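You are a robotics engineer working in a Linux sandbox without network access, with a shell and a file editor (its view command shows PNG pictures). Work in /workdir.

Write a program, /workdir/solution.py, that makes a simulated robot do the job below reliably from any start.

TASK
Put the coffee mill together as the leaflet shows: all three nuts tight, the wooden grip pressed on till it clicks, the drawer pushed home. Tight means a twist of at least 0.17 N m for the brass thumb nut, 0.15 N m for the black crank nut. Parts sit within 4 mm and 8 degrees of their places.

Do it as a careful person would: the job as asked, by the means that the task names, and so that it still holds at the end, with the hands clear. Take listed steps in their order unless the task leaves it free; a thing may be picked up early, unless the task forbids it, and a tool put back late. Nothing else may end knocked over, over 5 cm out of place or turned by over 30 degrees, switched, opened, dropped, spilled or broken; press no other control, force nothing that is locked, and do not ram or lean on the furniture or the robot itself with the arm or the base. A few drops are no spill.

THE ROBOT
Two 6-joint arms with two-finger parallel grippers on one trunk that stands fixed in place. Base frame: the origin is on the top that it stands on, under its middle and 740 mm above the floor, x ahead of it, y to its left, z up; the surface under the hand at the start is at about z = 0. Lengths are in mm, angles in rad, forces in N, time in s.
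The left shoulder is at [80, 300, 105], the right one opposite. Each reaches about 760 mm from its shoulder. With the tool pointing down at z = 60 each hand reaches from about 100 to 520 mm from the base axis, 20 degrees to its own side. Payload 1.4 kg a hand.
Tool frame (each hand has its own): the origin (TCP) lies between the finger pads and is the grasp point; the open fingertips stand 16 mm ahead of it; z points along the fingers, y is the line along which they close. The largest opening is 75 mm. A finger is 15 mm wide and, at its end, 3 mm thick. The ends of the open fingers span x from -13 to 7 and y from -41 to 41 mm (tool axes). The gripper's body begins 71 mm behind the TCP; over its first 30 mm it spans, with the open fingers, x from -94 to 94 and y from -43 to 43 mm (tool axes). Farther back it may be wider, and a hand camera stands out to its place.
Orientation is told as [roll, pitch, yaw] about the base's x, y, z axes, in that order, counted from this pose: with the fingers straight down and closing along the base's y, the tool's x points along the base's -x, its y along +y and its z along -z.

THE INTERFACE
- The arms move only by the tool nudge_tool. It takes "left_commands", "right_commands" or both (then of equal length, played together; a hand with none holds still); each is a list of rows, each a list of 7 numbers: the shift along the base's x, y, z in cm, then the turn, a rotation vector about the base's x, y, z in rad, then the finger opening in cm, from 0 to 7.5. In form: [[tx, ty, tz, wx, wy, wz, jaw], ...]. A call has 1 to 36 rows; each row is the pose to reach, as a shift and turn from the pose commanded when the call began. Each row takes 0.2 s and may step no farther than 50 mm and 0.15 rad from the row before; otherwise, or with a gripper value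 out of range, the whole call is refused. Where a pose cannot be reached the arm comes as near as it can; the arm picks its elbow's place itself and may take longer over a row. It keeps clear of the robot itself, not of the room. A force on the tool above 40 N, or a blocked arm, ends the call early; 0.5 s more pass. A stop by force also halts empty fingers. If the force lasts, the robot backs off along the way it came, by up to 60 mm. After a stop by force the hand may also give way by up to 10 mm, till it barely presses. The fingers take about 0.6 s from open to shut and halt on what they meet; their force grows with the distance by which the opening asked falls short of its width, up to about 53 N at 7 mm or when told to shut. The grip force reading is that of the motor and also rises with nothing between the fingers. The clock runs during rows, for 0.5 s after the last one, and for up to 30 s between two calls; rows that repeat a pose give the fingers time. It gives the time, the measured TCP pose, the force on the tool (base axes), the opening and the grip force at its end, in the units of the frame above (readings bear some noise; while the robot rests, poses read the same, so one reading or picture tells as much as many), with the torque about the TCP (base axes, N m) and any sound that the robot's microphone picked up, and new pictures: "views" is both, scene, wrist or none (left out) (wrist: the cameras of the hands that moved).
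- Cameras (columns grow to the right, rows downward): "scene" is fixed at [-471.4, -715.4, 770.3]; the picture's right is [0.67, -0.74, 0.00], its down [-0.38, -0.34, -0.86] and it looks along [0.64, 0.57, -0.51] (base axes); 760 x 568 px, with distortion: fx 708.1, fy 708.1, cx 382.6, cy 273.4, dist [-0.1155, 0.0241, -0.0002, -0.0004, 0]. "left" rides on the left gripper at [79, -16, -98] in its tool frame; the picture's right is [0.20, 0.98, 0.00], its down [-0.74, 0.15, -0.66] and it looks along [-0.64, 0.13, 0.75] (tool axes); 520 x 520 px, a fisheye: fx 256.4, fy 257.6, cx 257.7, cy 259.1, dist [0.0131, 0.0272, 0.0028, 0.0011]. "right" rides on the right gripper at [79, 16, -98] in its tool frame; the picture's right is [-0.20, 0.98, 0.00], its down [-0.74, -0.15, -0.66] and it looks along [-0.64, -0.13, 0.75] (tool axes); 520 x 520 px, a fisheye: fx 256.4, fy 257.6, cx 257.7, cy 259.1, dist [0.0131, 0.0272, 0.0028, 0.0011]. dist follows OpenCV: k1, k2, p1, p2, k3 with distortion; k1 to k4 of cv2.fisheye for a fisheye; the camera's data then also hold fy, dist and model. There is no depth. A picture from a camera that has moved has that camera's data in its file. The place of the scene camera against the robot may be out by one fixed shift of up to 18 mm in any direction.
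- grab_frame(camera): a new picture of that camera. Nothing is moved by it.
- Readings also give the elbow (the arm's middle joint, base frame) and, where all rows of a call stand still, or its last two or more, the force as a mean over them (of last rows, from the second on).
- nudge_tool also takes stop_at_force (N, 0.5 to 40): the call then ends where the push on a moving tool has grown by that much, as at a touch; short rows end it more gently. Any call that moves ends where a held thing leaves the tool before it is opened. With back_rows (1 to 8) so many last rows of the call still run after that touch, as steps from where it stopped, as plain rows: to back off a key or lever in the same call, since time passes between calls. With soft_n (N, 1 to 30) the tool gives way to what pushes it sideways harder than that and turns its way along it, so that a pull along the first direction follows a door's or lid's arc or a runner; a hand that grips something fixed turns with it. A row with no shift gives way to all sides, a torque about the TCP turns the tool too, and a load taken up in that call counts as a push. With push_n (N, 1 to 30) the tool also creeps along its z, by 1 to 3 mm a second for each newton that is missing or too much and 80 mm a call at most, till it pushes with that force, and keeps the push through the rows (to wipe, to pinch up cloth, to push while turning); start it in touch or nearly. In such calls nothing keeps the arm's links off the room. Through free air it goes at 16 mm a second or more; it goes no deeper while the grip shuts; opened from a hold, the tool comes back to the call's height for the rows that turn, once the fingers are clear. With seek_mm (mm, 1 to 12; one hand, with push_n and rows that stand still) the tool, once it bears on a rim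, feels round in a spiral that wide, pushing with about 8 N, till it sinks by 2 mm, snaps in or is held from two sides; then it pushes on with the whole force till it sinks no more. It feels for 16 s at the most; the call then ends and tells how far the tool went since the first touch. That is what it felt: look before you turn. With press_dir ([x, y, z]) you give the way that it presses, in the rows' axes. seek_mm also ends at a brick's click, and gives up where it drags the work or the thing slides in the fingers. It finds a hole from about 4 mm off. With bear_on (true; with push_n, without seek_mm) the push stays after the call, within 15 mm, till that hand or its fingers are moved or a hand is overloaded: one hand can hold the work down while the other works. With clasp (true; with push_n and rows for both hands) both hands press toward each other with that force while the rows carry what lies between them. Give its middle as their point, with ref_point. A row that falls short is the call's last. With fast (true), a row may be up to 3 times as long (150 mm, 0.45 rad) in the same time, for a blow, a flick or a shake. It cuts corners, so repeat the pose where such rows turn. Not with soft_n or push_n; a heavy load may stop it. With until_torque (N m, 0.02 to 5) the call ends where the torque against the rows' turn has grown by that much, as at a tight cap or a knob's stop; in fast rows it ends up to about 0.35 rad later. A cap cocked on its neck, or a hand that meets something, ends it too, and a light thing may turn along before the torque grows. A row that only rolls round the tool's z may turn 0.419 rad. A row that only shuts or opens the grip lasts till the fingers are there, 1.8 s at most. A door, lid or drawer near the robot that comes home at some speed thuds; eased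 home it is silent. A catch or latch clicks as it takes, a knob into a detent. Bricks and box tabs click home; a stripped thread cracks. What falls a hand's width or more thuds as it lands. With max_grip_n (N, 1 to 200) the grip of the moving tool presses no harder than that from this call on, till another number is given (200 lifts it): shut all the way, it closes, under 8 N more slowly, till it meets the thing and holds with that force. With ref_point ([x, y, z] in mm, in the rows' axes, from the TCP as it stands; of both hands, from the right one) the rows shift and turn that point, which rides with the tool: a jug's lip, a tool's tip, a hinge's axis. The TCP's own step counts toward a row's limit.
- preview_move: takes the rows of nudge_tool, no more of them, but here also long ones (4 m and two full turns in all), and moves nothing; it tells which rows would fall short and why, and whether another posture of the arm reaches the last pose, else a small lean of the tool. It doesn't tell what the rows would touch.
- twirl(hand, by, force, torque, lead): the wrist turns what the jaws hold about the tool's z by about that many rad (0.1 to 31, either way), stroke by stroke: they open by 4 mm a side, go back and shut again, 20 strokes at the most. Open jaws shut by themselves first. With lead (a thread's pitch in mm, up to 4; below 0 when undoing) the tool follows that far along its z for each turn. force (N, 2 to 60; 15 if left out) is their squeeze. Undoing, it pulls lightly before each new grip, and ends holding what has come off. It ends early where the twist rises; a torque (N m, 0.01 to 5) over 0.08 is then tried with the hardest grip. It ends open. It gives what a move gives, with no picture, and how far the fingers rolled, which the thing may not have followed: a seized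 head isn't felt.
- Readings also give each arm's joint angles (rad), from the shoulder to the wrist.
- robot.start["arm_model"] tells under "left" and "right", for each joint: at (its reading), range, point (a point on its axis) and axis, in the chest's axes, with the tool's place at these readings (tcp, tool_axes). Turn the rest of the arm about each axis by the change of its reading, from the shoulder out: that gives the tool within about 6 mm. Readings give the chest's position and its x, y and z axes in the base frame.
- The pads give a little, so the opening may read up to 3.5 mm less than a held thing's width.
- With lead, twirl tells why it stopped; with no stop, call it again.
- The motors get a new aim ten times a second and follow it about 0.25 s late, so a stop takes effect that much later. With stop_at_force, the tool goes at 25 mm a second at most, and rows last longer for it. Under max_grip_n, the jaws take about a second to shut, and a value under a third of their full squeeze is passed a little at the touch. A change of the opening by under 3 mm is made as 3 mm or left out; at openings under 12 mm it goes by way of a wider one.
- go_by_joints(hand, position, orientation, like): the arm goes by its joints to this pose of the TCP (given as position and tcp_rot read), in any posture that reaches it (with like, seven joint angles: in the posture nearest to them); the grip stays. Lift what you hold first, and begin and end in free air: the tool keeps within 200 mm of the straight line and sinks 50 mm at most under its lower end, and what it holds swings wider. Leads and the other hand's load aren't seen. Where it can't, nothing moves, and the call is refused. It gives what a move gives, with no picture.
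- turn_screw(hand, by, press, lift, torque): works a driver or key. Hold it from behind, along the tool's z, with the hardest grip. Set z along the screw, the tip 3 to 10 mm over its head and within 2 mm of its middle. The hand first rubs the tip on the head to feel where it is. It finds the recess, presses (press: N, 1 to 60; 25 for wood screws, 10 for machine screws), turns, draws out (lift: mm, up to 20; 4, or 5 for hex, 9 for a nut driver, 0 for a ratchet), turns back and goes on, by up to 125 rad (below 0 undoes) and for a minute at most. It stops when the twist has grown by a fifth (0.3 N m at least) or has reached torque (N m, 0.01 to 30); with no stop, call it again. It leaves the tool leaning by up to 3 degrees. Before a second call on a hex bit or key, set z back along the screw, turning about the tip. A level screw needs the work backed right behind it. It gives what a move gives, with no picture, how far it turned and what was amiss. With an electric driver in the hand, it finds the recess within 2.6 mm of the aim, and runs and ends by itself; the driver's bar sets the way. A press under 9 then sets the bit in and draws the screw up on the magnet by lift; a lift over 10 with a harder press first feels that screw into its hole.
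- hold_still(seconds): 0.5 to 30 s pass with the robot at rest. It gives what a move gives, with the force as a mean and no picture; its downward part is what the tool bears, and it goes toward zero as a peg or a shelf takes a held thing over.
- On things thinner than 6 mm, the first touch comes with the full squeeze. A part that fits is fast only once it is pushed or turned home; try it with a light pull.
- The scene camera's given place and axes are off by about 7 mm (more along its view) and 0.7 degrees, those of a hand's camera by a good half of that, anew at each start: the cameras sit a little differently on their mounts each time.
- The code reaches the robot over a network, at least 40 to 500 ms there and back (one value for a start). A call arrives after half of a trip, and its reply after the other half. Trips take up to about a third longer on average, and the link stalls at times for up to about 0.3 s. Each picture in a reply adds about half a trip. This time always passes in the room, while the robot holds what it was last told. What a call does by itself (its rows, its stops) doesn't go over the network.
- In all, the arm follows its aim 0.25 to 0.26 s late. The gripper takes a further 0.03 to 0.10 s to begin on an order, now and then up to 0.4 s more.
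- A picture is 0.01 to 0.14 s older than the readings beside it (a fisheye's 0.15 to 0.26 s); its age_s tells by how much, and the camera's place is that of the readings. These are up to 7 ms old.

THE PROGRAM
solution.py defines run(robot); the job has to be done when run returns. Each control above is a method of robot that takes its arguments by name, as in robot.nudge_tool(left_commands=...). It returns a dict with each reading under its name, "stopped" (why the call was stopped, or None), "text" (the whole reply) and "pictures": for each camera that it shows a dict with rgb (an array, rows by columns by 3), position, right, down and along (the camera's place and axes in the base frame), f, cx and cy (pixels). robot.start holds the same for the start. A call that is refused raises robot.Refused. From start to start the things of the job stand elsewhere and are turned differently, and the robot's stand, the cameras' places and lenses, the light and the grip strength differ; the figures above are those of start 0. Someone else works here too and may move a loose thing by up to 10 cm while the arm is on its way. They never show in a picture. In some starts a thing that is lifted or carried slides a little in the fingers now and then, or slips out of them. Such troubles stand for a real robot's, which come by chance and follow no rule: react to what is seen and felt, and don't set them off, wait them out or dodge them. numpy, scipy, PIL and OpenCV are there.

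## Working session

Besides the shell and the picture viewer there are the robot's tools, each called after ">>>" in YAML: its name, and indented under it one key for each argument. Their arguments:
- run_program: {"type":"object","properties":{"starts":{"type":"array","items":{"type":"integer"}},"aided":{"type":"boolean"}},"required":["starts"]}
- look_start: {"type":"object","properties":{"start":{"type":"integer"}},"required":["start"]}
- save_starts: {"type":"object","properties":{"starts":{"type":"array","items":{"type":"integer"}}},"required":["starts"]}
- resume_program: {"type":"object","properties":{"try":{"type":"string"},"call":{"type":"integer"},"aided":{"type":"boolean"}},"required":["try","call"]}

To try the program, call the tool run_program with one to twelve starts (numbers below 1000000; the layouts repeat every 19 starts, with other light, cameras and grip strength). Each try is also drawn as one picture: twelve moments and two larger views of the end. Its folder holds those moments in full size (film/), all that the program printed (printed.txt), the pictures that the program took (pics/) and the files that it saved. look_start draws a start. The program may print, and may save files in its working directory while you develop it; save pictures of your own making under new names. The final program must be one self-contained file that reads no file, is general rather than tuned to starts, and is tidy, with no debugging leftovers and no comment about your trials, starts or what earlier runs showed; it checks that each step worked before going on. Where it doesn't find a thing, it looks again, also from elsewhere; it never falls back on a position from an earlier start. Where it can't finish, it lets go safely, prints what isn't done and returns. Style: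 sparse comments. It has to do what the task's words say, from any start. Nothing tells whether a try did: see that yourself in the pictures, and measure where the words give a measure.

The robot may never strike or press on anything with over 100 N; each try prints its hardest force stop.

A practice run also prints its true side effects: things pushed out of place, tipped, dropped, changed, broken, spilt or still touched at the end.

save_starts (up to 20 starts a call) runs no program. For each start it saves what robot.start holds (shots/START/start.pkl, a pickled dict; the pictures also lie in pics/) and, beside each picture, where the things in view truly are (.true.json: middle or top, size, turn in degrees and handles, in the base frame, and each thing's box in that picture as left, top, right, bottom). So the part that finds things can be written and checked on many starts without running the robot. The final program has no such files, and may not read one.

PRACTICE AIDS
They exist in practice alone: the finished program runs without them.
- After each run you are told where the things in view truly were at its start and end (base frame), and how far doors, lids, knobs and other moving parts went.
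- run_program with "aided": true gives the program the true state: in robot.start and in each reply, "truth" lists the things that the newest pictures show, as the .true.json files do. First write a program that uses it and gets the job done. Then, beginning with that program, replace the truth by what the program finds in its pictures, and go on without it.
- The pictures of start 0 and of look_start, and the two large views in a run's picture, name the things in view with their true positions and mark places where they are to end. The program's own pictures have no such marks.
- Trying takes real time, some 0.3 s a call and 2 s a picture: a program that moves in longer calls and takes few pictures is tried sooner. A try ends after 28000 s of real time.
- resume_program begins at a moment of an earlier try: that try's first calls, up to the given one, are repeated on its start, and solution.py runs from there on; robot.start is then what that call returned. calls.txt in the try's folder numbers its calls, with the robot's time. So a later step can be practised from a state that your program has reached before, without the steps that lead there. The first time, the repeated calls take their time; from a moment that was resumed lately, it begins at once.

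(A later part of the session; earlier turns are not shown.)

```bash
cd /workdir/dev; head -50 /tmp/a.txt | grep -E "FAIL|>|Trace|Error" | cut -c1-200; tail -3 /tmp/a.txt; cat job.py | head -300
```

```text
0 bush r>90(97)@[285 179] l>0(6)@[315 194] l 3.9 tilt 29/29 17s
2 cap l>0(0)@[210 -80] l 4.4 tilt 29/29 18s
6 cap r>96(96)@[ 225 -117] l>0(7)@[ 210 -117] l 4.6 tilt 29/29 44s
6 grip r>78(77)@[ 225 -132] r>0(14)@[ 210 -132] r 1.1 tilt 29/29 17s
18 cap r 5.1 tilt 39/40 4s
18 grip r>0(14)@[ 180 -130] l 1.1 tilt 29/29 2s
18 drawer l 2.8 tilt 9/10 0s
PITCH = 1.0
MILL_GYRATION = 60.0
LET_GO_EARLY = ('washer', 'grip', 'drawer')
SEATED = vec(0.7, 0.7, 4, 0.05, 0.05, 0.05)
ASIDE = [np.zeros(3)] * 2 + [rz(2.4 * k)[:, 0] * (1 + 0.13 * k) for k in range(8)]
DRAWER_ASIDE = [(0, 0.8), (0, -0.6), (0, 2), (1.6, 0.5), (-1.6, 0.5), (0, -2), (3, 0), (-3, 0)]


class Job(Handler):
    watched = False

    def park(self, arm):
        self.watched = False
        super().park(arm)

    def seat(self, name):
        T = pose(p=UP * SEATS[kind(name)].height)
        if name == 'grip':
            return self.world.things['crank'] @ shifted(T, (CRANK_ARM, 0, 0))
        if name == 'drawer':
            T = shifted(T, (0, -59.7, 0))
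        if name == 'hopper':
            T = T @ pose(rz(np.pi / 4))
        if kind(name) == 'nut':
            T = shifted(T, STUDS[int(name[3]) - 1])
        return self.world.things['body'] @ T

    def axes(self, name):
        """Two directions across a part's way onto its seat, and the one in which its height is counted."""
        return self.world.things['body'][:3, :3] @ rx(np.pi / 2) if name == 'drawer' else np.eye(3)

    def play(self, name):
        return {name: np.kron(np.eye(2), self.axes(name)) * SEATED}

    def height(self, arm):
        return (arm.part[:3, 3] - self.seat(arm.held)[:3, 3]) @ self.axes(arm.held)[:, 2]

    def has_way(self, name, way):
        others = Obstacles(self.scene(name, 'body')[1:])
        return all(others.clearance(carry(shifted(self.seat(name), way * share), load_balls(name))) > 0 for share in (0.5, 0.75, 1))

    def planner(self, name, turns=(0,), extra=lambda arm, T, grasp, obstacles: 0):
        """A function that plans the carry of a part from a start to its seat."""
        sort, (_, gates, short) = kind(name), SEATS[kind(name)]
        lowest, out = short * (name in LET_GO_EARLY), self.axes(name)[:, 2]

        def plan(start):
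            obstacles = Obstacles(self.scene(name))
            goals = [shifted(self.seat(name) @ pose(rz(turn)), out * lowest) for turn in turns]
            if name == 'drawer' and not self.has_way(name, out * (gates[0] + 12)):
                return None

            def cost(arm, T, grasp):
                place = place_cost(arm, T, grasp.width, obstacles, out * (gates[0] + 14 - lowest))
                return place and total([place, extra(arm, T, grasp, obstacles)])

            return plan_carry(self.arms, sort, start, grasps(sort), lambda g: [T for goal in goals for T in spun(sort, goal, g.pose)],
                              cost, obstacles)

        return plan

    def bring(self, name, **choice):
        """Fetches a part to just above its seat. Returns the arm, and the hand's pose for each height above it."""
        _, gates, short = SEATS[kind(name)]
        lowest, out = short * (name in LET_GO_EARLY), self.axes(name)[:, 2]
        plan = self.fetch(name, self.planner(name, **choice))
        arm, spin = plan.arm, pose(rz(heading_of(inv(self.seat(name)) @ plan.place @ inv(plan.grasp.pose))))

        def aim(height):
            return shifted(self.seat(name) @ spin @ arm.grasp, out * height)

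        self.go_to_mill(arm, shifted(aim(gates[0] + 14), 25 * UP * (name == 'drawer')))
        self.watched = self.watch(arm, [arm.tool, aim(gates[0] / 2), aim(lowest)], self.seat(name)[:3, 3] + min(gates[0], 25) * UP)
        return arm, aim

    def measure(self, arm, slip=0.3):
        """Where the held part is, counted from its seat."""
        self.observe(arm, False, slip)
        if self.watched:
            self.cross_check(arm)
        off = (arm.part[:3, 3] - self.seat(arm.held)[:3, 3]) @ self.axes(arm.held)
        #D note('   at', off, np.degrees(tilt_of(arm.part)), arm.get('contact_force'), [t[:4] for t in truth(self, TRUE[kind(arm.held)]) if t[0][2] > 60 or arm.held == 'drawer'])
        return off

    def line_up(self, arm, aim, height, aside):
        """Comes down to a height above the seat, correcting sideways by what the pictures show."""
        for above in (5, 3.5, 2.2, 1, 0):
            arm.line(shifted(aim(height + above), aside), 4, look=True)
            if np.hypot(*(self.measure(arm) - aside)[:2]) < 0.7:
                break

    def lower(self, arm, height):
        arm.slide(shifted(arm.tool, (height - self.height(arm)) * UP), 2, look=True, push=TOUCH, stop_at_force=13)
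        return self.measure(arm, 0.8)

    def insert(self, arm, aim, gates, end):
        """Lowers the held part through its gates, trying again a little to the side where it is held up."""
        for gate in gates:
            for aside in ASIDE:
                self.line_up(arm, aim, gate + 1.5, aside)
                off = self.lower(arm, max(gate - 3.5, end - 0.7))
                if gate == gates[-1] and end + 1.5 < off[2] < gate - 1.3:
                    off = self.lower(arm, end - 1)
                if off[2] < (min(end + 2.2, gate - 1.3) if gate == gates[-1] else gate - 1.5) and np.hypot(*off[:2]) < 3:
                    break
                #D note('   HELD UP')
                arm.line(shifted(arm.tool, (gate + 9 - off[2]) * UP), 4, look=True)
                self.observe(arm, False, search=True)
            else:
                raise Trouble(f'the {LABELS[kind(arm.held)]} does not go down')

    def mark(self, name, T, height=0.0):
        """Notes that a part sits at a height above its seat, turned like T."""
        seat = self.seat(name)
        self.world.mark_fitted(name, shifted(seat @ pose(rz(heading_of(inv(seat) @ T))), self.axes(name)[:, 2] * height))

    def let_go(self, arm, height=0.0):
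        name, T = arm.held, arm.part
        arm.release(4)
        self.leave(arm, name, T, height)

    def leave(self, arm, name, T, height=0.0):
        """Lifts the open hand off a part, and checks that the part sits at that height."""
        self.mark(name, T, height)
        arm.line(shifted(arm.tool, UP * 30), 7, look=True)
        if not self.sits(name, height, self.observe(arm, False, **self.play(name))):
            raise Trouble(f'the {LABELS[kind(name)]} does not sit in its place')

    def sits(self, name, height, sight):
        """Whether the sight, or else one from another side, shows a part at its place. If not, it counts as loose."""
        world, views, near = self.world, [], self.nearest(self.seat(name)[:3, 3])
        for arm in (near, self.other(near), None):
            T = world.things[name]
            off = change(self.seat(name), T)[:3] @ self.axes(name) - height * UP
            #D note('check', name, sight.score[name], off, np.degrees(tilt_of(T)), [t[:4] for t in truth(self, TRUE[kind(name)]) if t[0][2] > 60 or name == 'drawer'])
            self.mark(name, T, height)
            if (sight.score[name] or 0) > 0.28 and np.hypot(*off[:2]) < 3 and abs(off[2]) < 3.3 and tilt_of(T) < 0.12:
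                return True
            views.append(sight.view)
            sight = arm and self.look_at(arm, middle(name, T), views, **self.play(name))
        del world.fitted[name]
        return False

    def put_on(self, name):
        arm, aim = self.bring(name)
        self.insert(arm, aim, SEATS[name].gates, SEATS[name].short + 3 * (name == 'washer'))
        self.let_go(arm)

    def start_nut(self, name):
        """Sets a nut on its thread and gives it a first turn."""
        _, gates, short = SEATS[kind(name)]

        def stroke(arm, T, grasp, obstacles):
            angle = abs(grasp.tilt) <= 50 and span(arm, shifted(T, short * UP), self.seat(name)[:3, 3], grasp.width, obstacles, -2.4)
            return 5 / angle if angle > 0.95 else None

        arm, aim = self.bring(name, extra=stroke)
        self.insert(arm, aim, gates, short)
        self.use(arm)
        centre = self.seat(name)[:3, 3]
        angle = span(arm, aim(short), centre, arm.gap, self.obstacles(arm), -2.4)
        arm.swing(centre, -angle, 0.5, push=-2 * UP, until_torque=0.2)
        #D note('   first stroke', angle, arm.reply['stopped'], arm.part[:3, 3] - centre, arm.get('contact_force'))
        self.let_go(arm, short)

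    def tighten(self, name, torque, plan):
        """Screws a nut down stroke by stroke, till two firm strokes in a row have met the torque."""
        arm, width, stroke, world = plan.arm, plan.grasp.width, plan.cost, self.world
        hold = inv(self.seat(name)) @ plan.place
        arm.jaw = opened(width)
        self.go_to_mill(arm, shifted(plan.place, 35 * UP), **{name: SEATED})
        height = np.clip(world.things[name][2, 3] - self.seat(name)[2, 3], 0, 7)
        arm.line(shifted(self.seat(name) @ hold, (height + 10) * UP), look=True)
        self.observe(arm, False, **{name: SEATED * 0.5})
        centre, start, firm, met = self.seat(name)[:3, 3], self.seat(name) @ hold, False, 0
        #D note('tighten', name, arm.side, stroke, plan.grasp.tilt, height)
        arm.line(shifted(start, height * UP), 4)
        for _ in range(int(56 / stroke) + 8):
            arm.settle(shifted(start, height * UP), 2.0, 1)
            arm.set_jaw(0, 60 if firm else 15)
            if abs(arm.gap - width) > 4:
                raise Trouble(f'the fingers missed the {LABELS[kind(name)]}')
            if firm:
                stop = arm.swing(centre, -min(stroke, 1.1), step=0.028, until_torque=torque)
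            else:
                stop = arm.swing(centre, -stroke, stroke / 2 / np.pi * PITCH + 0.6, until_torque=0.14)
            angle = wrap(heading_of(start @ inv(arm.tool)) - stroke / 2) + stroke / 2
            #D note('   turn', _, firm, stop and stop[:60], angle, (arm.tool @ inv(plan.grasp.pose))[:3, 3] - centre, arm.get('contact_force'), arm.get('torque')[2], arm.gap)
            arm.set_jaw(opened(width))
            met = met + 1 if firm and stop and 'torque' in stop else 0
            if met == 2:
                return self.leave(arm, name, self.seat(name))
            #D if stop: arm.snap(); note('   true', [t[:4] for t in truth(self, TRUE[kind(name)]) + truth(self, 'mill crank') if t[0][2] > 60])
            firm, height = bool(stop), max(height - angle / 2 / np.pi * PITCH, 0)
            arm.trace([turned(shifted(start, height * UP), -a, centre) for a in np.linspace(angle, 0, int(abs(angle) / 0.11) + 2)[1:]])
        raise Trouble(f'the {LABELS[kind(name)]} does not come tight')

    def screw_on_nut(self, name):
        if name not in self.world.fitted:
            self.start_nut(name)
        plan = plan_strokes(self.arms, 'nut', self.seat(name), Obstacles(self.scene(name)))
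        if plan.cost < 0.5:
            raise Trouble('no hand can turn the thumb nut')
        self.use(plan.arm)
        self.tighten(name, 0.3, plan)

    def far_side(self):
        """The heading from the spindle toward the shoulder that is farther from it."""
        centre = self.seat('crank')[:3, 3]
        x, y, _ = shoulder(self.other(self.nearest(centre)).side) - centre
        return np.arctan2(y, x + 130)

    def put_on_crank(self):
        """Rests the crank on the spindle's square, and turns it till it drops on."""
        _, gates, short = SEATS['crank']
        centre, quarter = self.seat('crank')[:3, 3], 1.75

        def swing(arm, T, grasp, obstacles):
            if span(arm, shifted(T, 3 * UP), centre, grasp.width, obstacles, -quarter) == quarter:
                return 3 * wrap(heading_of(T @ inv(grasp.pose)) - quarter - self.far_side()) ** 2

        arm, aim = self.bring('crank', turns=np.arange(24) * np.pi / 12, extra=swing)
        self.insert(arm, aim, gates, short)
        self.use(arm).swing(self.seat('crank')[:3, 3], -quarter, step=0.05, push_n=4, press_dir=[0, 0, -1])
        #D note('   swung', self.height(arm))
        arm.play([vec(0, 0, 1.5, 0, 0, 0)])
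        if self.lower(arm, -1)[2] > 3:
            raise Trouble("the crank does not drop onto the spindle's square")
        self.let_go(arm)

    def find_crank(self):
        """Looks which way the crank points."""
        world, centre, views = self.world, self.seat('crank')[:3, 3], []
        near = self.nearest(centre)
        for arm in (near, self.other(near), near):
            views.append(self.look_at(arm, centre + 10 * UP, views, far=200).view)
            world.turn_crank(0)
            crank = world.things['crank']
            guesses = [turned(crank, angle, centre) for angle in np.arange(0, 2 * np.pi, 0.1)]
            merit, T = best_guess(views[-1], 'crank', guesses, [0.7, 0.7, 0.7, 0.04, 0.04, 0.06])
            if merit > 1.2:
                return world.turn_crank(heading_of(T @ inv(crank)))
        raise Trouble('the crank was not seen on the spindle')

    def fork(self, arm, crank, obstacles):
        """The best pose for open fingers on both sides of the crank's end."""
        def cost(option):
            T, price = option
            return total([price, *(strain(arm, backed(T, by), [30], obstacles, 1.5) for by in (0, 45))])

        frames = [(hand_frame(np.pi + yaw, tilt), 3 * yaw ** 2 + 3 * (tilt - 1.2) ** 2)
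                  for yaw in (0, -0.3, 0.3, -0.55, 0.55) for tilt in (0.7, 0.95, 1.2, 1.45)]
        _, best = cheapest([(backed(crank @ pose(R, (CRANK_ARM, 0, 11)), 2), price) for R, price in frames], cost)
        return best and best[0]

    def plan_cap(self):
        plans = []
        for arm in self.arms:
            T = self.fork(arm, self.world.things['crank'], Obstacles(self.scene()))
            if T is not None:
                obstacles = Obstacles(self.scene('cap') + arm.bulk(arm.solve(T), 30))
                plans.append((plan_strokes([self.other(arm)], 'cap', self.seat('cap'), obstacles), arm, T))
        return max((p for p in plans if p[0].cost > 1.3), key=lambda p: p[0].cost, default=None)

    def screw_on_cap(self):
        world = self.world
        if 'cap' not in world.fitted:
            self.start_nut('cap')
        self.find_crank()
        found = self.plan_cap()
        if found is None:
            self.turn_crank(self.far_side())
            found = self.plan_cap()
        if found is None:
            raise Trouble('no hand can hold the crank while the other turns its nut')
        plan, helper, T = found
        fork = inv(world.things['crank']) @ T
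        self.use(helper).jaw = 56
        self.go_to_mill(helper, backed(T, 45))
        helper.line(backed(world.things['crank'] @ fork, 25), look=True)
        self.observe(helper, False)
        helper.line(world.things['crank'] @ fork, 4)
        helper.set_jaw(0, 10)
        #D note('fork', helper.gap)
        if helper.gap < 4:
            raise Trouble("the fingers missed the crank's end")
        helper.set_jaw(helper.gap + 4)
        self.tighten('cap', 0.28, plan)
        self.park(plan.arm)
        helper.set_jaw(44)
        helper.line(backed(helper.tool, 45))

    def turn_crank(self, heading):
        """Takes the crank by its end and turns it, in as many goes as it takes."""
        world = self.world
        for _ in range(6):
            crank, centre = world.things['crank'], self.seat('crank')[:3, 3]
            angle = wrap(heading - heading_of(crank))
            #D note('turn crank', np.degrees(angle))
            if abs(angle) < 0.05:
```

```bash
cd /workdir/dev; sed -n 301,570p job.py; cat dev.py
```

```text
                return
            name = 'grip' if 'grip' in world.fitted else 'crank'
            point, width = ((CRANK_ARM, 0, 35), 28.8) if name == 'grip' else ((CRANK_ARM, 0, 20), 7.9)
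            obstacles = Obstacles(self.scene('crank', 'grip'))

            def cost(option):
                arm, T = option
                place = place_cost(arm, T, opened(width), obstacles, 40 * UP)
                return place and place + 12 * (abs(angle) - span(arm, T, centre, width, obstacles, angle))

            poses = [backed(crank @ pose(hand_frame(yaw, tilt), point), 11) for yaw in np.arange(18) * np.pi / 9 for tilt in (0.3, 0.55, 0.8, 1.05)]
            _, best = cheapest([(arm, T) for arm in self.arms for T in poses], cost)
            if best is None:
                break
            arm, T = best
            hold, turn = inv(crank) @ T, np.sign(angle) * span(arm, T, centre, width, obstacles, angle)
            self.use(arm).jaw = width + 20
            self.go_to_mill(arm, shifted(T, 40 * UP))
            arm.line(world.things['crank'] @ hold, 5)
            arm.set_jaw(0, 12)
            start = arm.tool
            arm.swing(self.seat('crank')[:3, 3], turn, step=0.07, stop_at_force=20)
            world.turn_crank(heading_of(arm.tool @ inv(start)))
            arm.set_jaw(width + 14)
            arm.line(shifted(arm.tool, 40 * UP), 7, look=True)
            self.observe(arm, False)
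        raise Trouble('the crank could not be turned')

    def point_crank(self):
        self.find_crank()
        self.turn_crank(heading_of(self.world.things['body']))

    def press_on_grip(self):
        """Drops the grip onto the crank's pin, takes it from above and presses till it clicks."""
        world = self.world
        self.find_crank()
        if 'grip' not in world.fitted:
            arm, aim = self.bring('grip')
            self.insert(arm, aim, *SEATS['grip'][1:])
            self.let_go(arm, 2)
            #D checkpoint(self, 'gripon')
        seat, obstacles = self.seat('grip'), Obstacles(self.scene('grip'))

        def cost(option):
            arm, grasp, T = option
            place = place_cost(arm, T, opened(grasp.width), obstacles, 45 * UP)
            return place and place + 10 * np.sum(give(arm.side, arm.solve(T), -100 * UP) ** 2)

        _, best = cheapest([(arm, grasp, T) for arm in self.arms for grasp in grasps('grip', range(5, 45, 5), (4,))
                            for T in spun('grip', seat, grasp.pose)], cost)
        if best is None:
            self.point_crank()
            raise Trouble('no hand can press the grip')
        arm, grasp, T = best
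        self.use(arm).jaw = opened(grasp.width)
        self.go_to_mill(arm, shifted(T, 45 * UP))
        arm.line(shifted(self.seat('grip') @ inv(seat) @ T, 3 * UP), 5)
        arm.sounds.clear()
        arm.set_jaw(0, 60)
        start = arm.q
        for force in (6, 11, 15, 18, 22, 26, 30):
            arm.follow([start] * 3, push=-force * UP)
            #D note('press', force, change(arm.real(start), arm.tool), arm.get('contact_force'), arm.sounds[-1], arm.gap)
            if any('snap' in sound or 'click' in sound for sound in arm.sounds):
                arm.release(7)
                return self.leave(arm, 'grip', seat)
        raise Trouble('the grip did not click')

    def start_drawer(self):
        """Rests the drawer's back on the ledge of the opening, and slides it half way in."""
        _, (gate,), short = SEATS['drawer']
        arm, aim = self.bring('drawer')

        def at(out, aside, up):
            return shifted(aim(out), self.axes('drawer') @ vec(aside, up, 0))

        for aside, up in DRAWER_ASIDE:
            for out, hover in ((9, 6), (6, 3), (4.5, 1.5), (3.5, 0.8), (3, 0.4), (2.5, 0)):
                arm.line(at(gate + out, aside, up + hover), 4, look=True)
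                self.measure(arm)
                back = apply(inv(self.seat('drawer')) @ arm.part, (0, gate, 0))
                #D note('   back', back)
                if hover < 2 and abs(back[0] - aside) < 0.7:
                    break
            for out in (gate - 11, gate - 27, short):
                arm.slide(at(out, aside * (out > gate - 12), up), 3, look=True, push=TOUCH, stop_at_force=13)
                if self.measure(arm, 0.6)[2] > out + 8:
                    #D note('   HELD UP')
                    break
            if self.height(arm) < short + 14:
                self.mark('drawer', arm.part, self.height(arm))
                arm.release(4)
                return arm.line(shifted(arm.tool, UP * 35), 7)
            arm.line(shifted(arm.tool, self.axes('drawer')[:, 2] * (gate + 6 - self.height(arm))), 4)
        raise Trouble('the drawer does not go into its opening')

    def find_drawer(self):
        """Looks how far the drawer stands out of the mill. If it is not seen there, it counts as loose."""
        world, views, mill = self.world, [], self.world.things['body']
        point = apply(mill, (0, -80, 35))
        near = self.nearest(point)
        world.fitted.pop('drawer', None)
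        for arm in (near, self.other(near), near):
            views.append(self.look_at(arm, point, views, lambda eye: 12 * abs(facing(mill, eye) - 0.45)).view)
            seat, out = self.seat('drawer'), self.axes('drawer')[:, 2]
            merit, T = best_guess(views[-1], 'drawer', [shifted(seat, out * far) for far in range(0, 80, 4)], [1.5, 1.5, 1.5, 0.04, 0.04, 0.02])
            #D note('   drawer', merit, change(seat, T)[:3] @ self.axes('drawer'), [t[:4] for t in truth(self, 'drawer') + truth(self, 'body')]); show(views[-1], {'body': world.things['body'], 'drawer': T}, 'find')
            if merit > 1.5:
                far = max(change(seat, T)[:3] @ out, 0)
                self.mark('drawer', T, far)
                return far
        raise Trouble('the drawer was not seen in the mill')

    def plan_push(self, points, out, far, obstacles, pushed):
        """The best hand, and its pose with the fingertips on one of the points of an upright face at the end of a push."""
        balls, pushed = hand_balls(0) - [2.5, 0, 12, 0], Obstacles(placed(pushed, pose(p=-2 * out)))

        def touching(R, point):
            P = balls[:, :3] @ R.T
            depth = (balls[:, 3] - P @ out)[P[:, 2] < 26 + balls[:, 3] / 2].max()
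            return pose(R, point - R @ vec(2.5, 0, 12) + out * depth)

        def cost(option):
            arm, T = option
            if margin(arm.solve(T)) > 0 and pushed.clearance(carry(T, hand_balls(0))) > 0:
                stages = ((0, 0), (far / 2, 0), (far + 14, 0), (far + 14, 35))
                return total([2 + 2 * T[:3, 2] @ out, *(strain(arm, shifted(T, out * by + UP * up), [0], obstacles, 3) for by, up in stages)])

        frames = [rz(np.arctan2(out[1], out[0]) + yaw) @ ry(-tilt) @ rx(lean) @ DOWN for yaw in np.arange(24) * np.pi / 12
                  for tilt in (0, 0.3, 0.5, 0.7, 0.9) for lean in np.linspace(-0.6, 0.6, 7)]
        poses = [touching(R, point) for R in frames for point in points if R[:, 2] @ out < 0.1]
        return cheapest([(arm, T) for arm in self.arms for T in poses], cost)[1]

    def push(self, arm, T, out, far, forces):
        """Comes down in front of something that stands far out, and pushes it till the hand is at T. Returns what is left."""
        #D note('push', arm.side, np.degrees(np.arccos(-T[2, 2])), T[:3, 2] @ out, far)
        self.use(arm).jaw = 0
        self.go_to_mill(arm, shifted(T, (far + 14) * out + 35 * UP))
        arm.line(shifted(T, (far + 14) * out), 7)
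        for force in forces:
            arm.slide(T, 3, push=-force * out, stop_at_force=force + 13)
            left = np.clip(change(T, arm.tool)[:3] @ out, 0, far)
            #D note('   pushed', force, change(T, arm.tool), arm.get('contact_force'), arm.sounds[-1], arm.reply['stopped'])
            if left < 2:
                break
        arm.line(shifted(arm.tool, 12 * out), 5)
        arm.line(shifted(arm.tool, 35 * UP))
        return left

    def push_drawer(self, far, force):
        """Pushes the drawer in with shut fingertips beside its knob, part of the way first if no hand has room for more."""
        out = self.axes('drawer')[:, 2]
        for left in (0, far / 2):
            goal = shifted(self.seat('drawer'), left * out)
            best = self.plan_push(apply(goal, [(x, -6, 23) for x in (-25, 25)]), out, far - left, Obstacles(self.scene('drawer')),
                                  placed(BULK['drawer'] + [block(-13, 13, -27, -7, 9, 35)], goal))
            if best:
                return self.mark('drawer', goal, left + self.push(*best, out, far - left, [force]))
        raise Trouble("no hand can reach the drawer's front")

    def make_room(self):
        """Pushes the mill a little way, or round a little, if the drawer has no way into it where it stands."""
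        world, mill = self.world, self.world.things['body']

        def works(T):
            world.put_mill(T)
            found = Obstacles(world.fixed()[1:]).clearance(carry(T, load_balls('body'))) > 2 and self.planner('drawer')(None)
            world.put_mill(mill)
            return found

        for far in (12, 20, 28, 38):
            for face in (mill @ pose(rz(k * np.pi / 2)) for k in range(4)):
                for aside in (0, -42, 42)[int(face[:3, 1] @ mill[:3, 1] > 0.5):]:
                    share = far / (MILL_GYRATION ** 2 + aside ** 2)
                    T = moved(mill, np.r_[face[:3, 1] * share * MILL_GYRATION ** 2, 0, 0, share * aside])
                    goal, (off, angle) = T @ inv(mill) @ face, apart(T, world.home)
                    if off < 42 and angle < 0.42 and works(moved(mill, 0.8 * change(mill, T))):
                        best = self.plan_push([apply(goal, (aside, -57.2, 32))], -goal[:3, 1], far, Obstacles(self.scene('body')),
                                              placed(BULK['body'], T))
                        if best:
                            #D note('make room', far, aside, change(mill, T))
                            left = self.push(*best, -goal[:3, 1], far, range(6, 22, 2))
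                            world.put_mill(moved(mill, change(mill, T) * (1 - left / far)))
                            return self.locate_mill(0.45)
        raise Trouble('the drawer has no room in front of the mill')

    def close_drawer(self):
        if 'drawer' not in self.world.fitted:
            for _ in range(3):
                if self.planner('drawer')(None):
                    break
                self.make_room()
            self.start_drawer()
            #D checkpoint(self, 'drawerin')
        far = self.find_drawer()
        for force in (3.5, 4.5, 5.5, 6.5):
            self.push_drawer(far, force)
            far = self.find_drawer()
            if far < 1.5:
                return
        raise Trouble('the drawer does not go home')

    def back_off(self, arm):
        """Takes the hand, and what it holds, straight out of where it was working."""
        if arm.held:
            far, axes = SEATS[kind(arm.held)].gates[0] + 14 - self.height(arm), self.axes(arm.held)
            if 0 < far < 125 and np.hypot(*(change(self.seat(arm.held), arm.part)[:3] @ axes)[:2]) < 15:
                arm.slide(shifted(arm.tool, far * axes[:, 2]), 5, stop_at_force=20)
        elif arm.jaw < 1:
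            arm.release(7)
        obstacles = self.obstacles(arm)
        if arm.clearance(arm.q, obstacles) < 12:
            ways = [arm.solve(shifted(backed(arm.tool, back), up * UP)) for back, up in ((0, 35), (20, 20), (35, 0), (0, 15))]
            ways = [q for q in ways if margin(q) > 0]
            if ways:
                arm.slide(arm.real(max(ways, key=lambda q: min(arm.clearance(q, obstacles), 12))), 6, stop_at_force=20)

    def withdraw(self):
        """Leaves both hands empty and out of the way."""
        for arm in self.arms:
            self.back_off(arm)
            for name, T in arm.lost.items():
                self.world.things[name] = shifted(T, -T[2, 3] * UP)
            arm.lost.clear()
        for arm in self.arms:
            if arm.held:
                self.lay_aside(arm)
        for arm in self.arms:
            self.park(arm)

    def attempt(self, *steps, tries=6):
        """Runs a step, starting it afresh after a trouble. Returns the last trouble if it never works."""
        for again in range(tries):
            try:
                if again:
                    self.withdraw()
                    if self.world:
                        self.locate_mill()
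                return steps[0](*steps[1:]) and None
            except Exception as error:
                trouble = error
                #D note('TROUBLE', error if isinstance(error, Trouble) else traceback.format_exc()); checkpoint(self, 'trouble'); _troubles.append('%d %s' % (_calls[0], str(error)[:60]))
        return trouble


def run(robot):
    job = Job(robot)
    #D job = resumed(job)
    steps = [('finding the parts', job.survey),
             *((LABELS[name], job.put_on, name) for name in ('ring', 'spindle', 'hopper')),
             ('first thumb nut', job.screw_on_nut, 'nut1'), ('second thumb nut', job.screw_on_nut, 'nut2'),
             *((LABELS[name], job.put_on, name) for name in ('bush', 'cover')),
             ('crank', job.put_on_crank), ('washer', job.put_on, 'washer'), ('crank nut', job.screw_on_cap),
             ('wooden grip', job.press_on_grip), ('pointing the crank', job.point_crank), ('drawer', job.close_drawer)]
    for k, (_, *step) in enumerate(steps):
        #D if k < getattr(job, 'step', 0): continue
        #D job.step = k; note('=====', k, _); checkpoint(job, 'step%d' % k)
        trouble = job.attempt(*step)
        if trouble:
            print(f'Stopped because {trouble}. Not done:', ', '.join(step[0] for step in steps[k:]))
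            break
    try:
        job.withdraw()
    except Trouble as trouble:
        print('The hands could not be cleared away:', trouble)
import pickle, base64, time, traceback, zlib
np.set_printoptions(precision=2, suppress=True, linewidth=200)
_calls = [0]; _shown = [0]; _log = open('log.txt', 'w'); _truth = {}
def _fmt(a):
    if isinstance(a, list): return '[' + ' '.join(map(_fmt, a)) + ']'
    if isinstance(a, (float, np.floating)): return '%.2f' % a
    if isinstance(a, tuple): return '(' + ' '.join(map(_fmt, a)) + ')'
    if isinstance(a, np.ndarray) and a.shape == (6,) and a.dtype == float and np.abs(a[3:]).max() < 3.2: return '%s%s' % (a[:3], np.degrees(a[3:]).round(1))
    return str(a)
def note(*a):
    print('[%d]' % _calls[0], *map(_fmt, a), file=_log, flush=True)
_USUAL = {'stopped', 'pictures', 'truth', 'text', 'clock', 'chest position', 'chest axes'} | {a + '_' + b for a in ('left', 'right') for b in ('position', 'tcp_rot', 'contact_force', 'torque', 'finger_gap', 'gripper_force', 'joint angles', 'elbow')}
class Spy:
    def __init__(s, robot): s.robot, s.start, s.Refused = robot, robot.start, robot.Refused; s.f = open('trace.txt', 'w')
    def __getattr__(s, name):
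        def call(**kw):
            _calls[0] += 1
            r = getattr(s.robot, name)(**kw)
            side = kw.get('hand') or ('left' if 'left_commands' in kw else 'right')
            rows = kw.get(side + '_commands')
            print(_calls[0], name, side, rows and (len(rows), np.round(rows[-1], 2).tolist()), {k: v for k, v in kw.items() if 'commands' not in k},
                  *(r.get(side + '_' + k) for k in ('position', 'contact_force', 'torque', 'finger_gap')), r.get('stopped'),
                  {k: v for k, v in r.items() if k not in _USUAL and 'mean' not in k and 'joints allow' not in k}, file=s.f, flush=True)
            s.last = r
            return r
        return call
def show(view, things, tag, centre=None, half=None, size=480):
    Ts = [(SHAPES[kind(n)], inv(view.C) @ T) for n, T in things.items()]
    name = list(things)[-1]
    if centre is None: centre, half = middle(name, things[name]), SHAPES[kind(name)].radius + 22
    c = view.pixels(centre); k = -size / 2 / (half * view.lens.f[0] / np.linalg.norm(centre - view.C[:3, 3]))
    A = np.array([[k, 0, size / 2 - k * c[0]], [0, k, size / 2 - k * c[1]]])
    im = cv2.warpAffine(view.rgb[..., ::-1].astype(np.uint8), A, (size, size), flags=cv2.INTER_CUBIC)
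    for s, T in Ts:
        l = view.outline(s, T, Ts)
        for (u, v), kd in zip(l.uv @ A[:, :2].T + A[:, 2], l.kind):
            if 0 <= u < size - 1 and 0 <= v < size - 1: im[int(v):int(v) + 2, int(u):int(u) + 2] = (255, 0, 255) if kd == 2 else (255, 255, 0)
    cv2.imwrite('o%04d_%s_%s.png' % (_calls[0], tag, name), im)
    pickle.dump((view.arm.side, view.q, view.gap, view.C, view.arm.mount, things, view.arm.held), open('o%04d_%s.pkl' % (_calls[0], tag), 'wb'))
def _strip(d, *no): return {k: v for k, v in d.items() if k not in no}
def checkpoint(job, tag):
    state = (_calls[0], _strip(vars(job), 'robot', 'readings', 'arms', 'world'), [_strip(vars(a), 'robot', 'readings') for a in job.arms], job.world and vars(job.world), _strip(job.readings, 'pictures'))
    open('state_%04d_%s.pkl' % (_calls[0], tag), 'wb').write(pickle.dumps(state)); note('---- checkpoint', tag); pickle.dump(_moves, open('moves.pkl', 'wb'))
_job = []; _troubles = []; _moves = []
def resumed(job):
    _job.append(job)
    job.robot = Spy(job.robot)
    for a in job.arms: a.robot = job.robot
    if STATE:
        _calls[0], own, arms, world, _ = pickle.loads(zlib.decompress(base64.b64decode(STATE)))
        vars(job).update(own); job.world = World(world['boards']); vars(job.world).update(world)
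        for a, d in zip(job.arms, arms): vars(a).update(_strip(d, 'palm', 'reply'))
    return job
_run = run
def run(robot):
    try: _run(robot); print(_calls[0], 'calls;', _troubles); checkpoint(_job[0], 'end')
    except Exception:
        note(traceback.format_exc()); checkpoint(_job[0], 'crash'); print(''.join(traceback.format_exc().splitlines(True)[-6:]))
def truth(job, word):
    return [(t['centre'], t['foot_top_z'], t['yaw'], t['tilt'], {k: v for k, v in t.items() if k not in ('name', 'centre', 'foot_top_z', 'yaw', 'tilt', 'size', 'box')}) for t in job.robot.last.get('truth', []) if word in t['name']]

TRUE = dict(ring='ring burr', spindle='burr spindle', hopper='copper hopper', nut='thumb', bush='bush', cover='cover', crank='mill crank', washer='washer', cap='black crank', grip='grip', drawer='drawer')
```

```bash
cd /workdir/dev; cat arm.py world.py
```

```text
class Trouble(Exception):
    """A step did not go as planned."""


def finger_balls():
    z = vec(16, 11, -12, -54, -71)
    far, inner, outer = vec(-2, -7, -29, -66, -94), vec(0, 0, 1, 3.5, 4), vec(3, 3.5, 7.5, 25, 25)
    balls = []
    for h in (14.3, 9.5, 4, -2, -9, -17, -26, -36, -47, -59, -68):
        x0, y0, y1 = (np.interp(-h, -z, a) for a in (far, inner, outer))
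        r = (y1 - y0) / 2
        for x in np.linspace(x0 + r, 7 - r * 0.8, int((7 - x0) / (r + 4)) + 1):
            balls.append((x, y0 + r, h, r))
    return np.array(balls)


FINGER_BALLS = finger_balls()
PALM_BALLS = np.array([(x, y, -84, 16) for x in (-72, -44, -14, -4) for y in (-48, -24, 0, 24, 48)]
                      + [(-44, 0, z, 35) for z in (-110, -140, -170)] + [(-80, 0, -112, 24)])
BASES = Obstacles(block(22, 98, y - 102, y + 102, 0, 62) for y in (-300, 300))
JOINT_PLAY = vec(2, 3, 3, 9, 8, 10) / 1000
JOINT_STIFFNESS = vec(200, 200, 220, 11, 10, 10)
CALIBRATION_SPREAD = np.r_[0.01, 0.01, [0.045] * 4, 14, 4, 7, [0.008] * 3, 0.003, 0.007, 0.01, 0.015, [1.0] * 3, [0.005] * 3]


def carry(T, balls):
    return np.c_[apply(T, balls[:, :3]), balls[:, 3]]


def hand_balls(gap, palm=PALM_BALLS):
    one = FINGER_BALLS + [0, gap / 2, 0, 0]
    return np.vstack([one, one * [1, -1, 1, 1], palm])


def skeleton(side, q):
    """Points on the joints' axes and the axes, from the base out."""
    A, foot = rz(q[0]), shoulder(side)
    hub = foot + 20 * A[:, 0]
    elbow = hub + A @ ry(q[1]) @ vec(0, 0, 264)
    pitch = elbow + A @ ry(q[1] + q[2]) @ vec(-60, 0, 245)
    B = A @ ry(q[1] + q[2] + q[3])
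    return np.array([foot, hub, elbow, pitch, pitch + 74 * B[:, 2]]), np.array([UP, A[:, 1], A[:, 1], A[:, 1], B[:, 0]])


def weight_torques(side, q):
    points, axes = skeleton(side, q)
    masses = vec(1.3, 1.0, 0.45, 1.1)
    middles = np.vstack([(points[1:4] + points[2:5]) / 2, apply(forward(side, q), (-38, 0, -120))])
    moments = np.cumsum((masses[:, None] * middles)[::-1], 0)[::-1] - np.cumsum(masses[::-1])[::-1, None] * points[1:]
    return 9.81e-3 * (moments[:, 0] * axes[1:, 1] - moments[:, 1] * axes[1:, 0])


def give(side, q, force):
    """How far the commands must lead the soft joints for the tool to push with a force."""
    points, axes = skeleton(side, q)
    T = forward(side, q)
    arms = T[:3, 3] - np.vstack([points, points[4]])
    return np.cross(np.vstack([axes, T[:3, 2]]), arms) @ force / 1000 / JOINT_STIFFNESS


def real_pose(side, q, theta, torques=None):
    """Where the tool really is at these readings: joint offsets, base error, sag and tool error."""
    q = q + theta[:6]
    q[1:5] += theta[12:16] * (weight_torques(side, q - theta[:6]) if torques is None else torques)
    return moved(forward(side, q) @ pose(rot(theta[19:22]), theta[16:19]), theta[6:12], shoulder(side))


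def apart(A, B):
    return np.linalg.norm(A[:3, 3] - B[:3, 3]), np.linalg.norm(rotvec(A[:3, :3] @ B[:3, :3].T))


def shifted(T, d):
    return pose(T[:3, :3], T[:3, 3] + d)


def change(A, B):
    return np.r_[B[:3, 3] - A[:3, 3], rotvec(B[:3, :3] @ A[:3, :3].T)]


class Arm:
    """One arm. All moves are made as changes from where the tool is read to be."""

    def __init__(self, robot, side, readings):
        self.robot, self.side, self.readings = robot, side, readings
        self.theta = np.zeros(len(CALIBRATION_SPREAD))
        pictures = readings['pictures']
        #D pictures = pictures if side in pictures else {side: dict(right=(1, 0, 0), down=(0, 1, 0), along=(0, 0, 1), position=(0, 0, 0))}
        self.mount = inv(read_pose(readings, side)) @ camera_pose(pictures[side])
        self.table = np.log([102, 125, 106])
        self.drift, self.lead, self.jaw = np.eye(4), np.zeros(6), 75.0
        self.held, self.grasp, self.width = None, np.eye(4), 0.0
        self.reply, self.fresh, self.sounds, self.lost, self.barred = readings, False, [], {}, []
        eye = vec(79, 16 if side == 'right' else -16, -98)
        self.palm = np.vstack([PALM_BALLS, [(*(eye + [4, 0, -8]), 24), (45, eye[1] * 0.7, -120, 12), (15, eye[1] * 0.4, -125, 12)]])

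    def get(self, name):
        return self.readings[f'{self.side}_{name}']

    @property
    def q(self):
        q = inverse(self.side, read_pose(self.readings, self.side))
        return read_joints(self.readings, self.side) if q is None else q

    @property
    def base(self):
        return moved(np.eye(4), self.theta[6:12], shoulder(self.side))

    @property
    def tool(self):
        return self.real(self.q)

    @property
    def part(self):
        return self.tool @ inv(self.grasp)

    @property
    def gap(self):
        return self.get('finger_gap')

    def real(self, q):
        return self.drift @ real_pose(self.side, q, self.theta)

    def solve(self, T):
        """Joint readings at which the tool really is at T, or None."""
        th = self.theta
        q = inverse(self.side, inv(self.drift @ self.base) @ T @ inv(pose(rot(th[19:22]), th[16:19])))
        if q is None:
            return None
        q = q - th[:6]
        q[1:5] -= th[12:16] * weight_torques(self.side, q)
        return q

    def link_balls(self, q):
        p = skeleton(self.side, q)[0]
        return np.c_[np.vstack([np.linspace(p[2], p[3], 6), p[4:]]), [52, 42, 36, 34, 36, 42, 42]]

    def body_clearance(self, q, balls, obstacles):
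        """How far the links keep from the obstacles, and balls that ride with the hand from the robot itself."""
        p, hand = skeleton(self.side, q)[0], carry(forward(self.side, q), balls)
        spine = np.vstack([np.linspace(p[0] - [0, 0, 90], p[0], 4), np.linspace(p[1], p[2], 8)[:-2]])
        own = np.linalg.norm(hand[:, None, :3] - spine, axis=2) - hand[:, 3:] - np.r_[[44] * 5, [34] * 5]
        return min(own.min(), BASES.clearance(hand), obstacles.clearance(self.link_balls(q)))

    def clearance(self, q, obstacles):
        balls = hand_balls(self.gap if self.held else self.jaw, self.palm)
        if self.held:
            balls = np.vstack([balls, carry(inv(self.grasp), load_balls(kind(self.held)))])
        return min(obstacles.clearance(carry(self.real(q), balls)), self.body_clearance(q, balls, obstacles))

    def bulk(self, q, gap):
        """The arm as an obstacle for the other one."""
        p, hand = skeleton(self.side, q)[0], carry(self.real(q), hand_balls(gap, self.palm)) + [0, 0, 0, 6]
        balls = np.vstack([np.c_[np.linspace(p[1], p[2], 6), [44] * 6], self.link_balls(q), hand])
        return [post(r, z - r, z + r, x, y) for x, y, z, r in balls] + [post(55, 0, 150, *p[0, :2])]

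    def play(self, changes, look=False, **options):
        """Runs changes of the commanded pose as rows. Returns why it stopped early, or None."""
        before, self.fresh = np.zeros(6), False
        for first in range(0, len(changes), 36):
            rows = [[*map(float, (x[:3] - before[:3]) / 10), *map(float, rotvec(rot(x[3:]) @ rot(-before[3:]))), float(self.jaw / 10)]
                    for x in changes[first:first + 36]]
            views = 'wrist' if look and first + 36 >= len(changes) else 'none'
            reply = self.robot.nudge_tool(**{self.side + '_commands': rows}, views=views, **options)
            self.readings.update(reply)
            self.reply = reply
            self.sounds.append(reply.get('heard') or '')
            if self.held and self.gap < self.width * 0.6:
                name, self.lost[self.held], self.held = self.held, self.part, None
                raise Trouble(f'the {LABELS[kind(name)]} slipped out of the fingers')
            if "robot's body" in reply['text']:
                self.barred.append(self.q)
            if reply['stopped'] or any('out of reach' in key for key in reply):
                return reply['stopped'] or 'out of reach'
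            before = changes[first + len(rows) - 1]
        self.fresh = look
        return None

    def follow(self, path, look=False, push=None, **options):
        """Runs through joint readings, taking up each joint's play where it turns round.

        A path that ends in touch comes with the force to push with."""
        if min(map(margin, path), default=0) < -0.04:
            raise Trouble(f'the {self.side} arm cannot reach there')
        q, lead = self.q, self.lead
        #D q0 = q
        orders = [q + lead]
        for goal in [step for a, b in zip([q, *path], path) for step in self.between(a, b, 38, 0.12)]:
            lead, q = np.clip(lead + 8 * (goal - q), -JOINT_PLAY, JOINT_PLAY), goal
            orders.append(q + lead + (0 if push is None else give(self.side, q, push)))
        start = forward(self.side, orders[0])
        changes = [change(start, forward(self.side, q)) for a, b in zip(orders, orders[1:]) for q in self.between(a, b, 47, 0.145)]
        stop = self.play(changes + changes[-1:] * look, look, **options)
        slack = orders[-1] - self.q
        #D _moves.append((_calls[0], self.side, np.array([q0, *path]), np.array(orders), self.q, self.lead, push, stop, options, self.held))
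        self.lead = np.zeros(6) if stop else np.clip(slack, -JOINT_PLAY, JOINT_PLAY) if push is None else slack
        return stop

    def trace(self, poses, **options):
        return self.follow([self.solve(T) for T in poses], **options)

    def slide(self, T, stride=10.0, **options):
        """Moves straight to T. Returns why it stopped early, or None."""
        start = self.tool
        x = change(start, T)
        n = int(max(np.linalg.norm(x[:3]) / stride, np.linalg.norm(x[3:]) * 120 / min(stride, 14))) + 1
        return self.trace([moved(start, x * k / n) for k in range(1, n + 1)], **options)

    def line(self, T, stride=10.0, look=False):
        stop = self.slide(T, stride, look=look, stop_at_force=22)
        if stop:
            raise Trouble(f'the {self.side} hand was stopped: {stop}')

    def settle(self, T, near=0.8, tries=3):
        for _ in range(tries):
            far, angle = apart(self.tool, T)
            if far > near or angle > 0.03:
                self.line(T)

    def swing(self, centre, angle, sink=0.0, step=0.11, **options):
        """Turns the hand about the upright through a point."""
        start, n = self.tool, int(abs(angle) / step) + 1
        return self.trace([moved(start, vec(0, 0, -sink, 0, 0, angle) * k / n, centre) for k in range(1, n + 1)], **options)

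    def stay(self, look=False, **options):
        return self.play([np.zeros(6)] * 2, look, **options)

    def hold(self, name, grasp):
        self.held, self.grasp, self.width = name, grasp, self.gap

    def bear(self, force, **options):
        """Builds up a push on what the tool touches, or takes it off."""
        return self.follow([self.q] * 2, push=force, **options)

    def release(self, room):
        if (np.abs(self.lead) > 1.5 * JOINT_PLAY).any():
            self.bear(None)
        self.held = None
        self.set_jaw(min(self.gap + 2 * room, 75))

    def set_jaw(self, opening, force=None, look=False):
        self.jaw = opening
        self.stay(look, **({'max_grip_n': force} if force else {}))

    def between(self, q0, q1, stride=35.0, swing=0.115):
        n = 1
        while True:
            path = np.linspace(q0, q1, n + 1)
            poses = [forward(self.side, q) for q in path]
            worst = max(max(d / stride, a / swing) for d, a in map(apart, poses, poses[1:]))
            if worst <= 1:
                return list(path[1:])
            n = max(n + 1, int(n * worst))

    def route(self, goal, obstacles, room=14.0):
        """Joint waypoints to the goal that keep clear, or None."""
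        start = self.q
        ends = [min(room, self.clearance(q, obstacles) - 1.5) for q in (start, goal)]
        places = [self.real(q)[:3, 3] for q in (start, goal)]

        def free(a, b):
            n = int(np.abs(b - a) @ [22, 22, 18, 14, 12, 8]) + 2
            for u in sorted(np.linspace(0, 1, n), key=lambda u: abs(u - 0.5)):
                q = a + (b - a) * u
                p = forward(self.side, q)[:3, 3]
                need = min(room, *(e + max(np.linalg.norm(p - c) - 25, 0) / 6 for e, c in zip(ends, places)))
                if self.clearance(q, obstacles) < need:
                    return False
            return True

        def raised(q, up):
            T = shifted(self.real(q), UP * up)
            for tilt in np.arange(0, 0.9, 0.1):
                high = self.solve(pose(rot(-tilt * rz(q[0])[:, 1]) @ T[:3, :3], T[:3, 3]))
                if margin(high) > 0:
                    return high
            return q

        if free(start, goal):
            return [goal]
        for up0, up1 in ((40, 40), (90, 40), (40, 90), (90, 90), (150, 60), (60, 150), (150, 150), (220, 220)):
            a, b = raised(start, up0), raised(goal, up1)
            if free(start, a) and free(b, goal) and free(a, b):
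                return [a, b, goal]
        random = np.random.default_rng(0)
        trees = [[[start]], [[goal]]]
        for k in range(300):
            mine, other = trees[k % 2], trees[1 - k % 2]
            base = mine[random.integers(len(mine))]
            q = raised(base[-1], random.uniform(0, 90)) + random.normal(size=6) * random.choice([0.03, 0.1, 0.3])
            if margin(q) > 0 and free(base[-1], q):
                mine.append(base + [q])
                near = min(other, key=lambda branch: np.abs(branch[-1] - q).sum())
                if free(q, near[-1]):
                    way = mine[-1] + near[::-1]
                    return (way if k % 2 == 0 else way[::-1])[1:]
        return None

    def travel(self, goal, obstacles, look=False):
        way = self.route(goal, obstacles) if margin(goal) > -0.04 else None
        if way is None:
            raise Trouble(f'there is no free way for the {self.side} arm')
        path = [self.q]
        for q in way:
            path += self.between(path[-1], q)
        stop = self.follow(path[1:-1] + self.between(path[-2], goal, 12, 0.06), look)
        if stop:
            raise Trouble(f'the {self.side} arm was stopped on its way: {stop}')

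    def snap(self):
        if not (self.fresh and self.side in self.readings['pictures']):
            self.stay(look=True)
        self.fresh = False
        return self.view()

    def view(self):
        view = View(self.readings['pictures'][self.side], self.tool @ self.mount)
        view.arm, view.q, view.gap = self, self.q, self.gap
        return view

    def prepare(self, view):
        view.C = self.real(view.q) @ self.mount
        view.mask_hand(self.mount, view.gap)
        self.table = view.balance(self.table)
        return view

    def picture(self):
        return self.prepare(self.snap())
class World:
    """Where the things are."""

    def __init__(self, boards):
        self.boards = sorted(boards, key=lambda T: T[1, 3])
        self.things = {}
        self.fitted = {}
        self.home, self.bases = None, BASES.items
        self.cup = self.boards[1] @ pose(p=(5, -50, BOARD))

    def region(self):
        return (40, self.boards[0][1, 3] - 330), (540, self.boards[1][1, 3] + 230)

    def without(self, name):
        other = World(self.boards)
        other.things = {n: T for n, T in self.things.items() if n != name}
        return other

    def fixed(self):
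        """The table and the boards come first."""
        return [block(-400, 1000, -900, 900, -60, 0), *(item for T in self.boards for item in placed(BULK['board'], T)),
                post(60, 0, 100), (pose(ry(-0.336), (-88, 0, 340)), vec(32, 32, 280), -1), *placed(BULK['pegs'], self.boards[0]),
                *placed(BULK['cup'], self.boards[1] @ pose(p=(5, -50, 0))), *self.bases]

    def bulk(self, *without):
        return [item for name, T in self.things.items() if name not in without for item in placed(BULK[kind(name)], T)]

    def taken(self, name):
        bases = [post(75, 0, 200, *shoulder(side)[:2]) for side in ('left', 'right')]
        cup = [] if name == 'spindle' else placed(BULK['cup'], self.boards[1] @ pose(p=(5, -50, 0)))
        return Obstacles(self.bulk(name) + bases + cup + [post(70, 0, 300, 0, 0)])

    def support(self, P):
        height = np.zeros(P.shape[:-1])
        for T in self.boards:
            height[(np.abs(apply(inv(T), P)[..., :2]) < [124, 104]).all(-1)] = BOARD
        return np.where((np.abs(apply(inv(self.boards[0]), P)[..., :2] - [85, 0]) < [5, 12]).all(-1), 16, height)

    def leeway(self, name, T):
        """How far a thing found near T may be off it; it may lean where the ground under it is uneven."""
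        under = self.support(apply(T, SHAPES[name].corners))
        if name == 'crank' or np.ptp(under) > 0 and name not in ('body', 'leaflet', 'washer'):
            return vec(5, 5, 3, 0.15, 0.15, 0.15)
        return vec(5, 5, 0.8, 0.03, 0.03, 0.15) * (1 if SHAPES[name].radius < 70 else vec(3, 3, 1, 0.2, 0.2, 1))

    def put_mill(self, T):
        self.things['body'] = T
        for name, seat in self.fitted.items():
            self.things[name] = T @ seat

    def mark_fitted(self, name, T):
        self.fitted[name], self.things[name] = inv(self.things['body']) @ T, T

    def turn_crank(self, angle, keep=0.0):
        """Notes a turn of the crank, and keeps only a share of its lean and shift off the spindle."""
        seat = self.fitted['crank']
        level = pose(rz(heading_of(seat)) @ ry(0.02), UP * SEATS['crank'].height)
        step = pose(rz(angle)) @ moved(level, keep * change(level, seat)) @ inv(seat)
        for name in {'crank', 'grip'} & set(self.fitted):
            self.mark_fitted(name, self.things['body'] @ step @ self.fitted[name])

    def update(self, poses):
        self.put_mill(poses['body'])
        for name, T in poses.items():
            if name in self.fitted:
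                self.mark_fitted(name, T)
            else:
                self.things[name] = T

    def shows(self, name):
        return dict(ring='hopper', bush='cover', washer='cap').get(name) not in self.fitted
```

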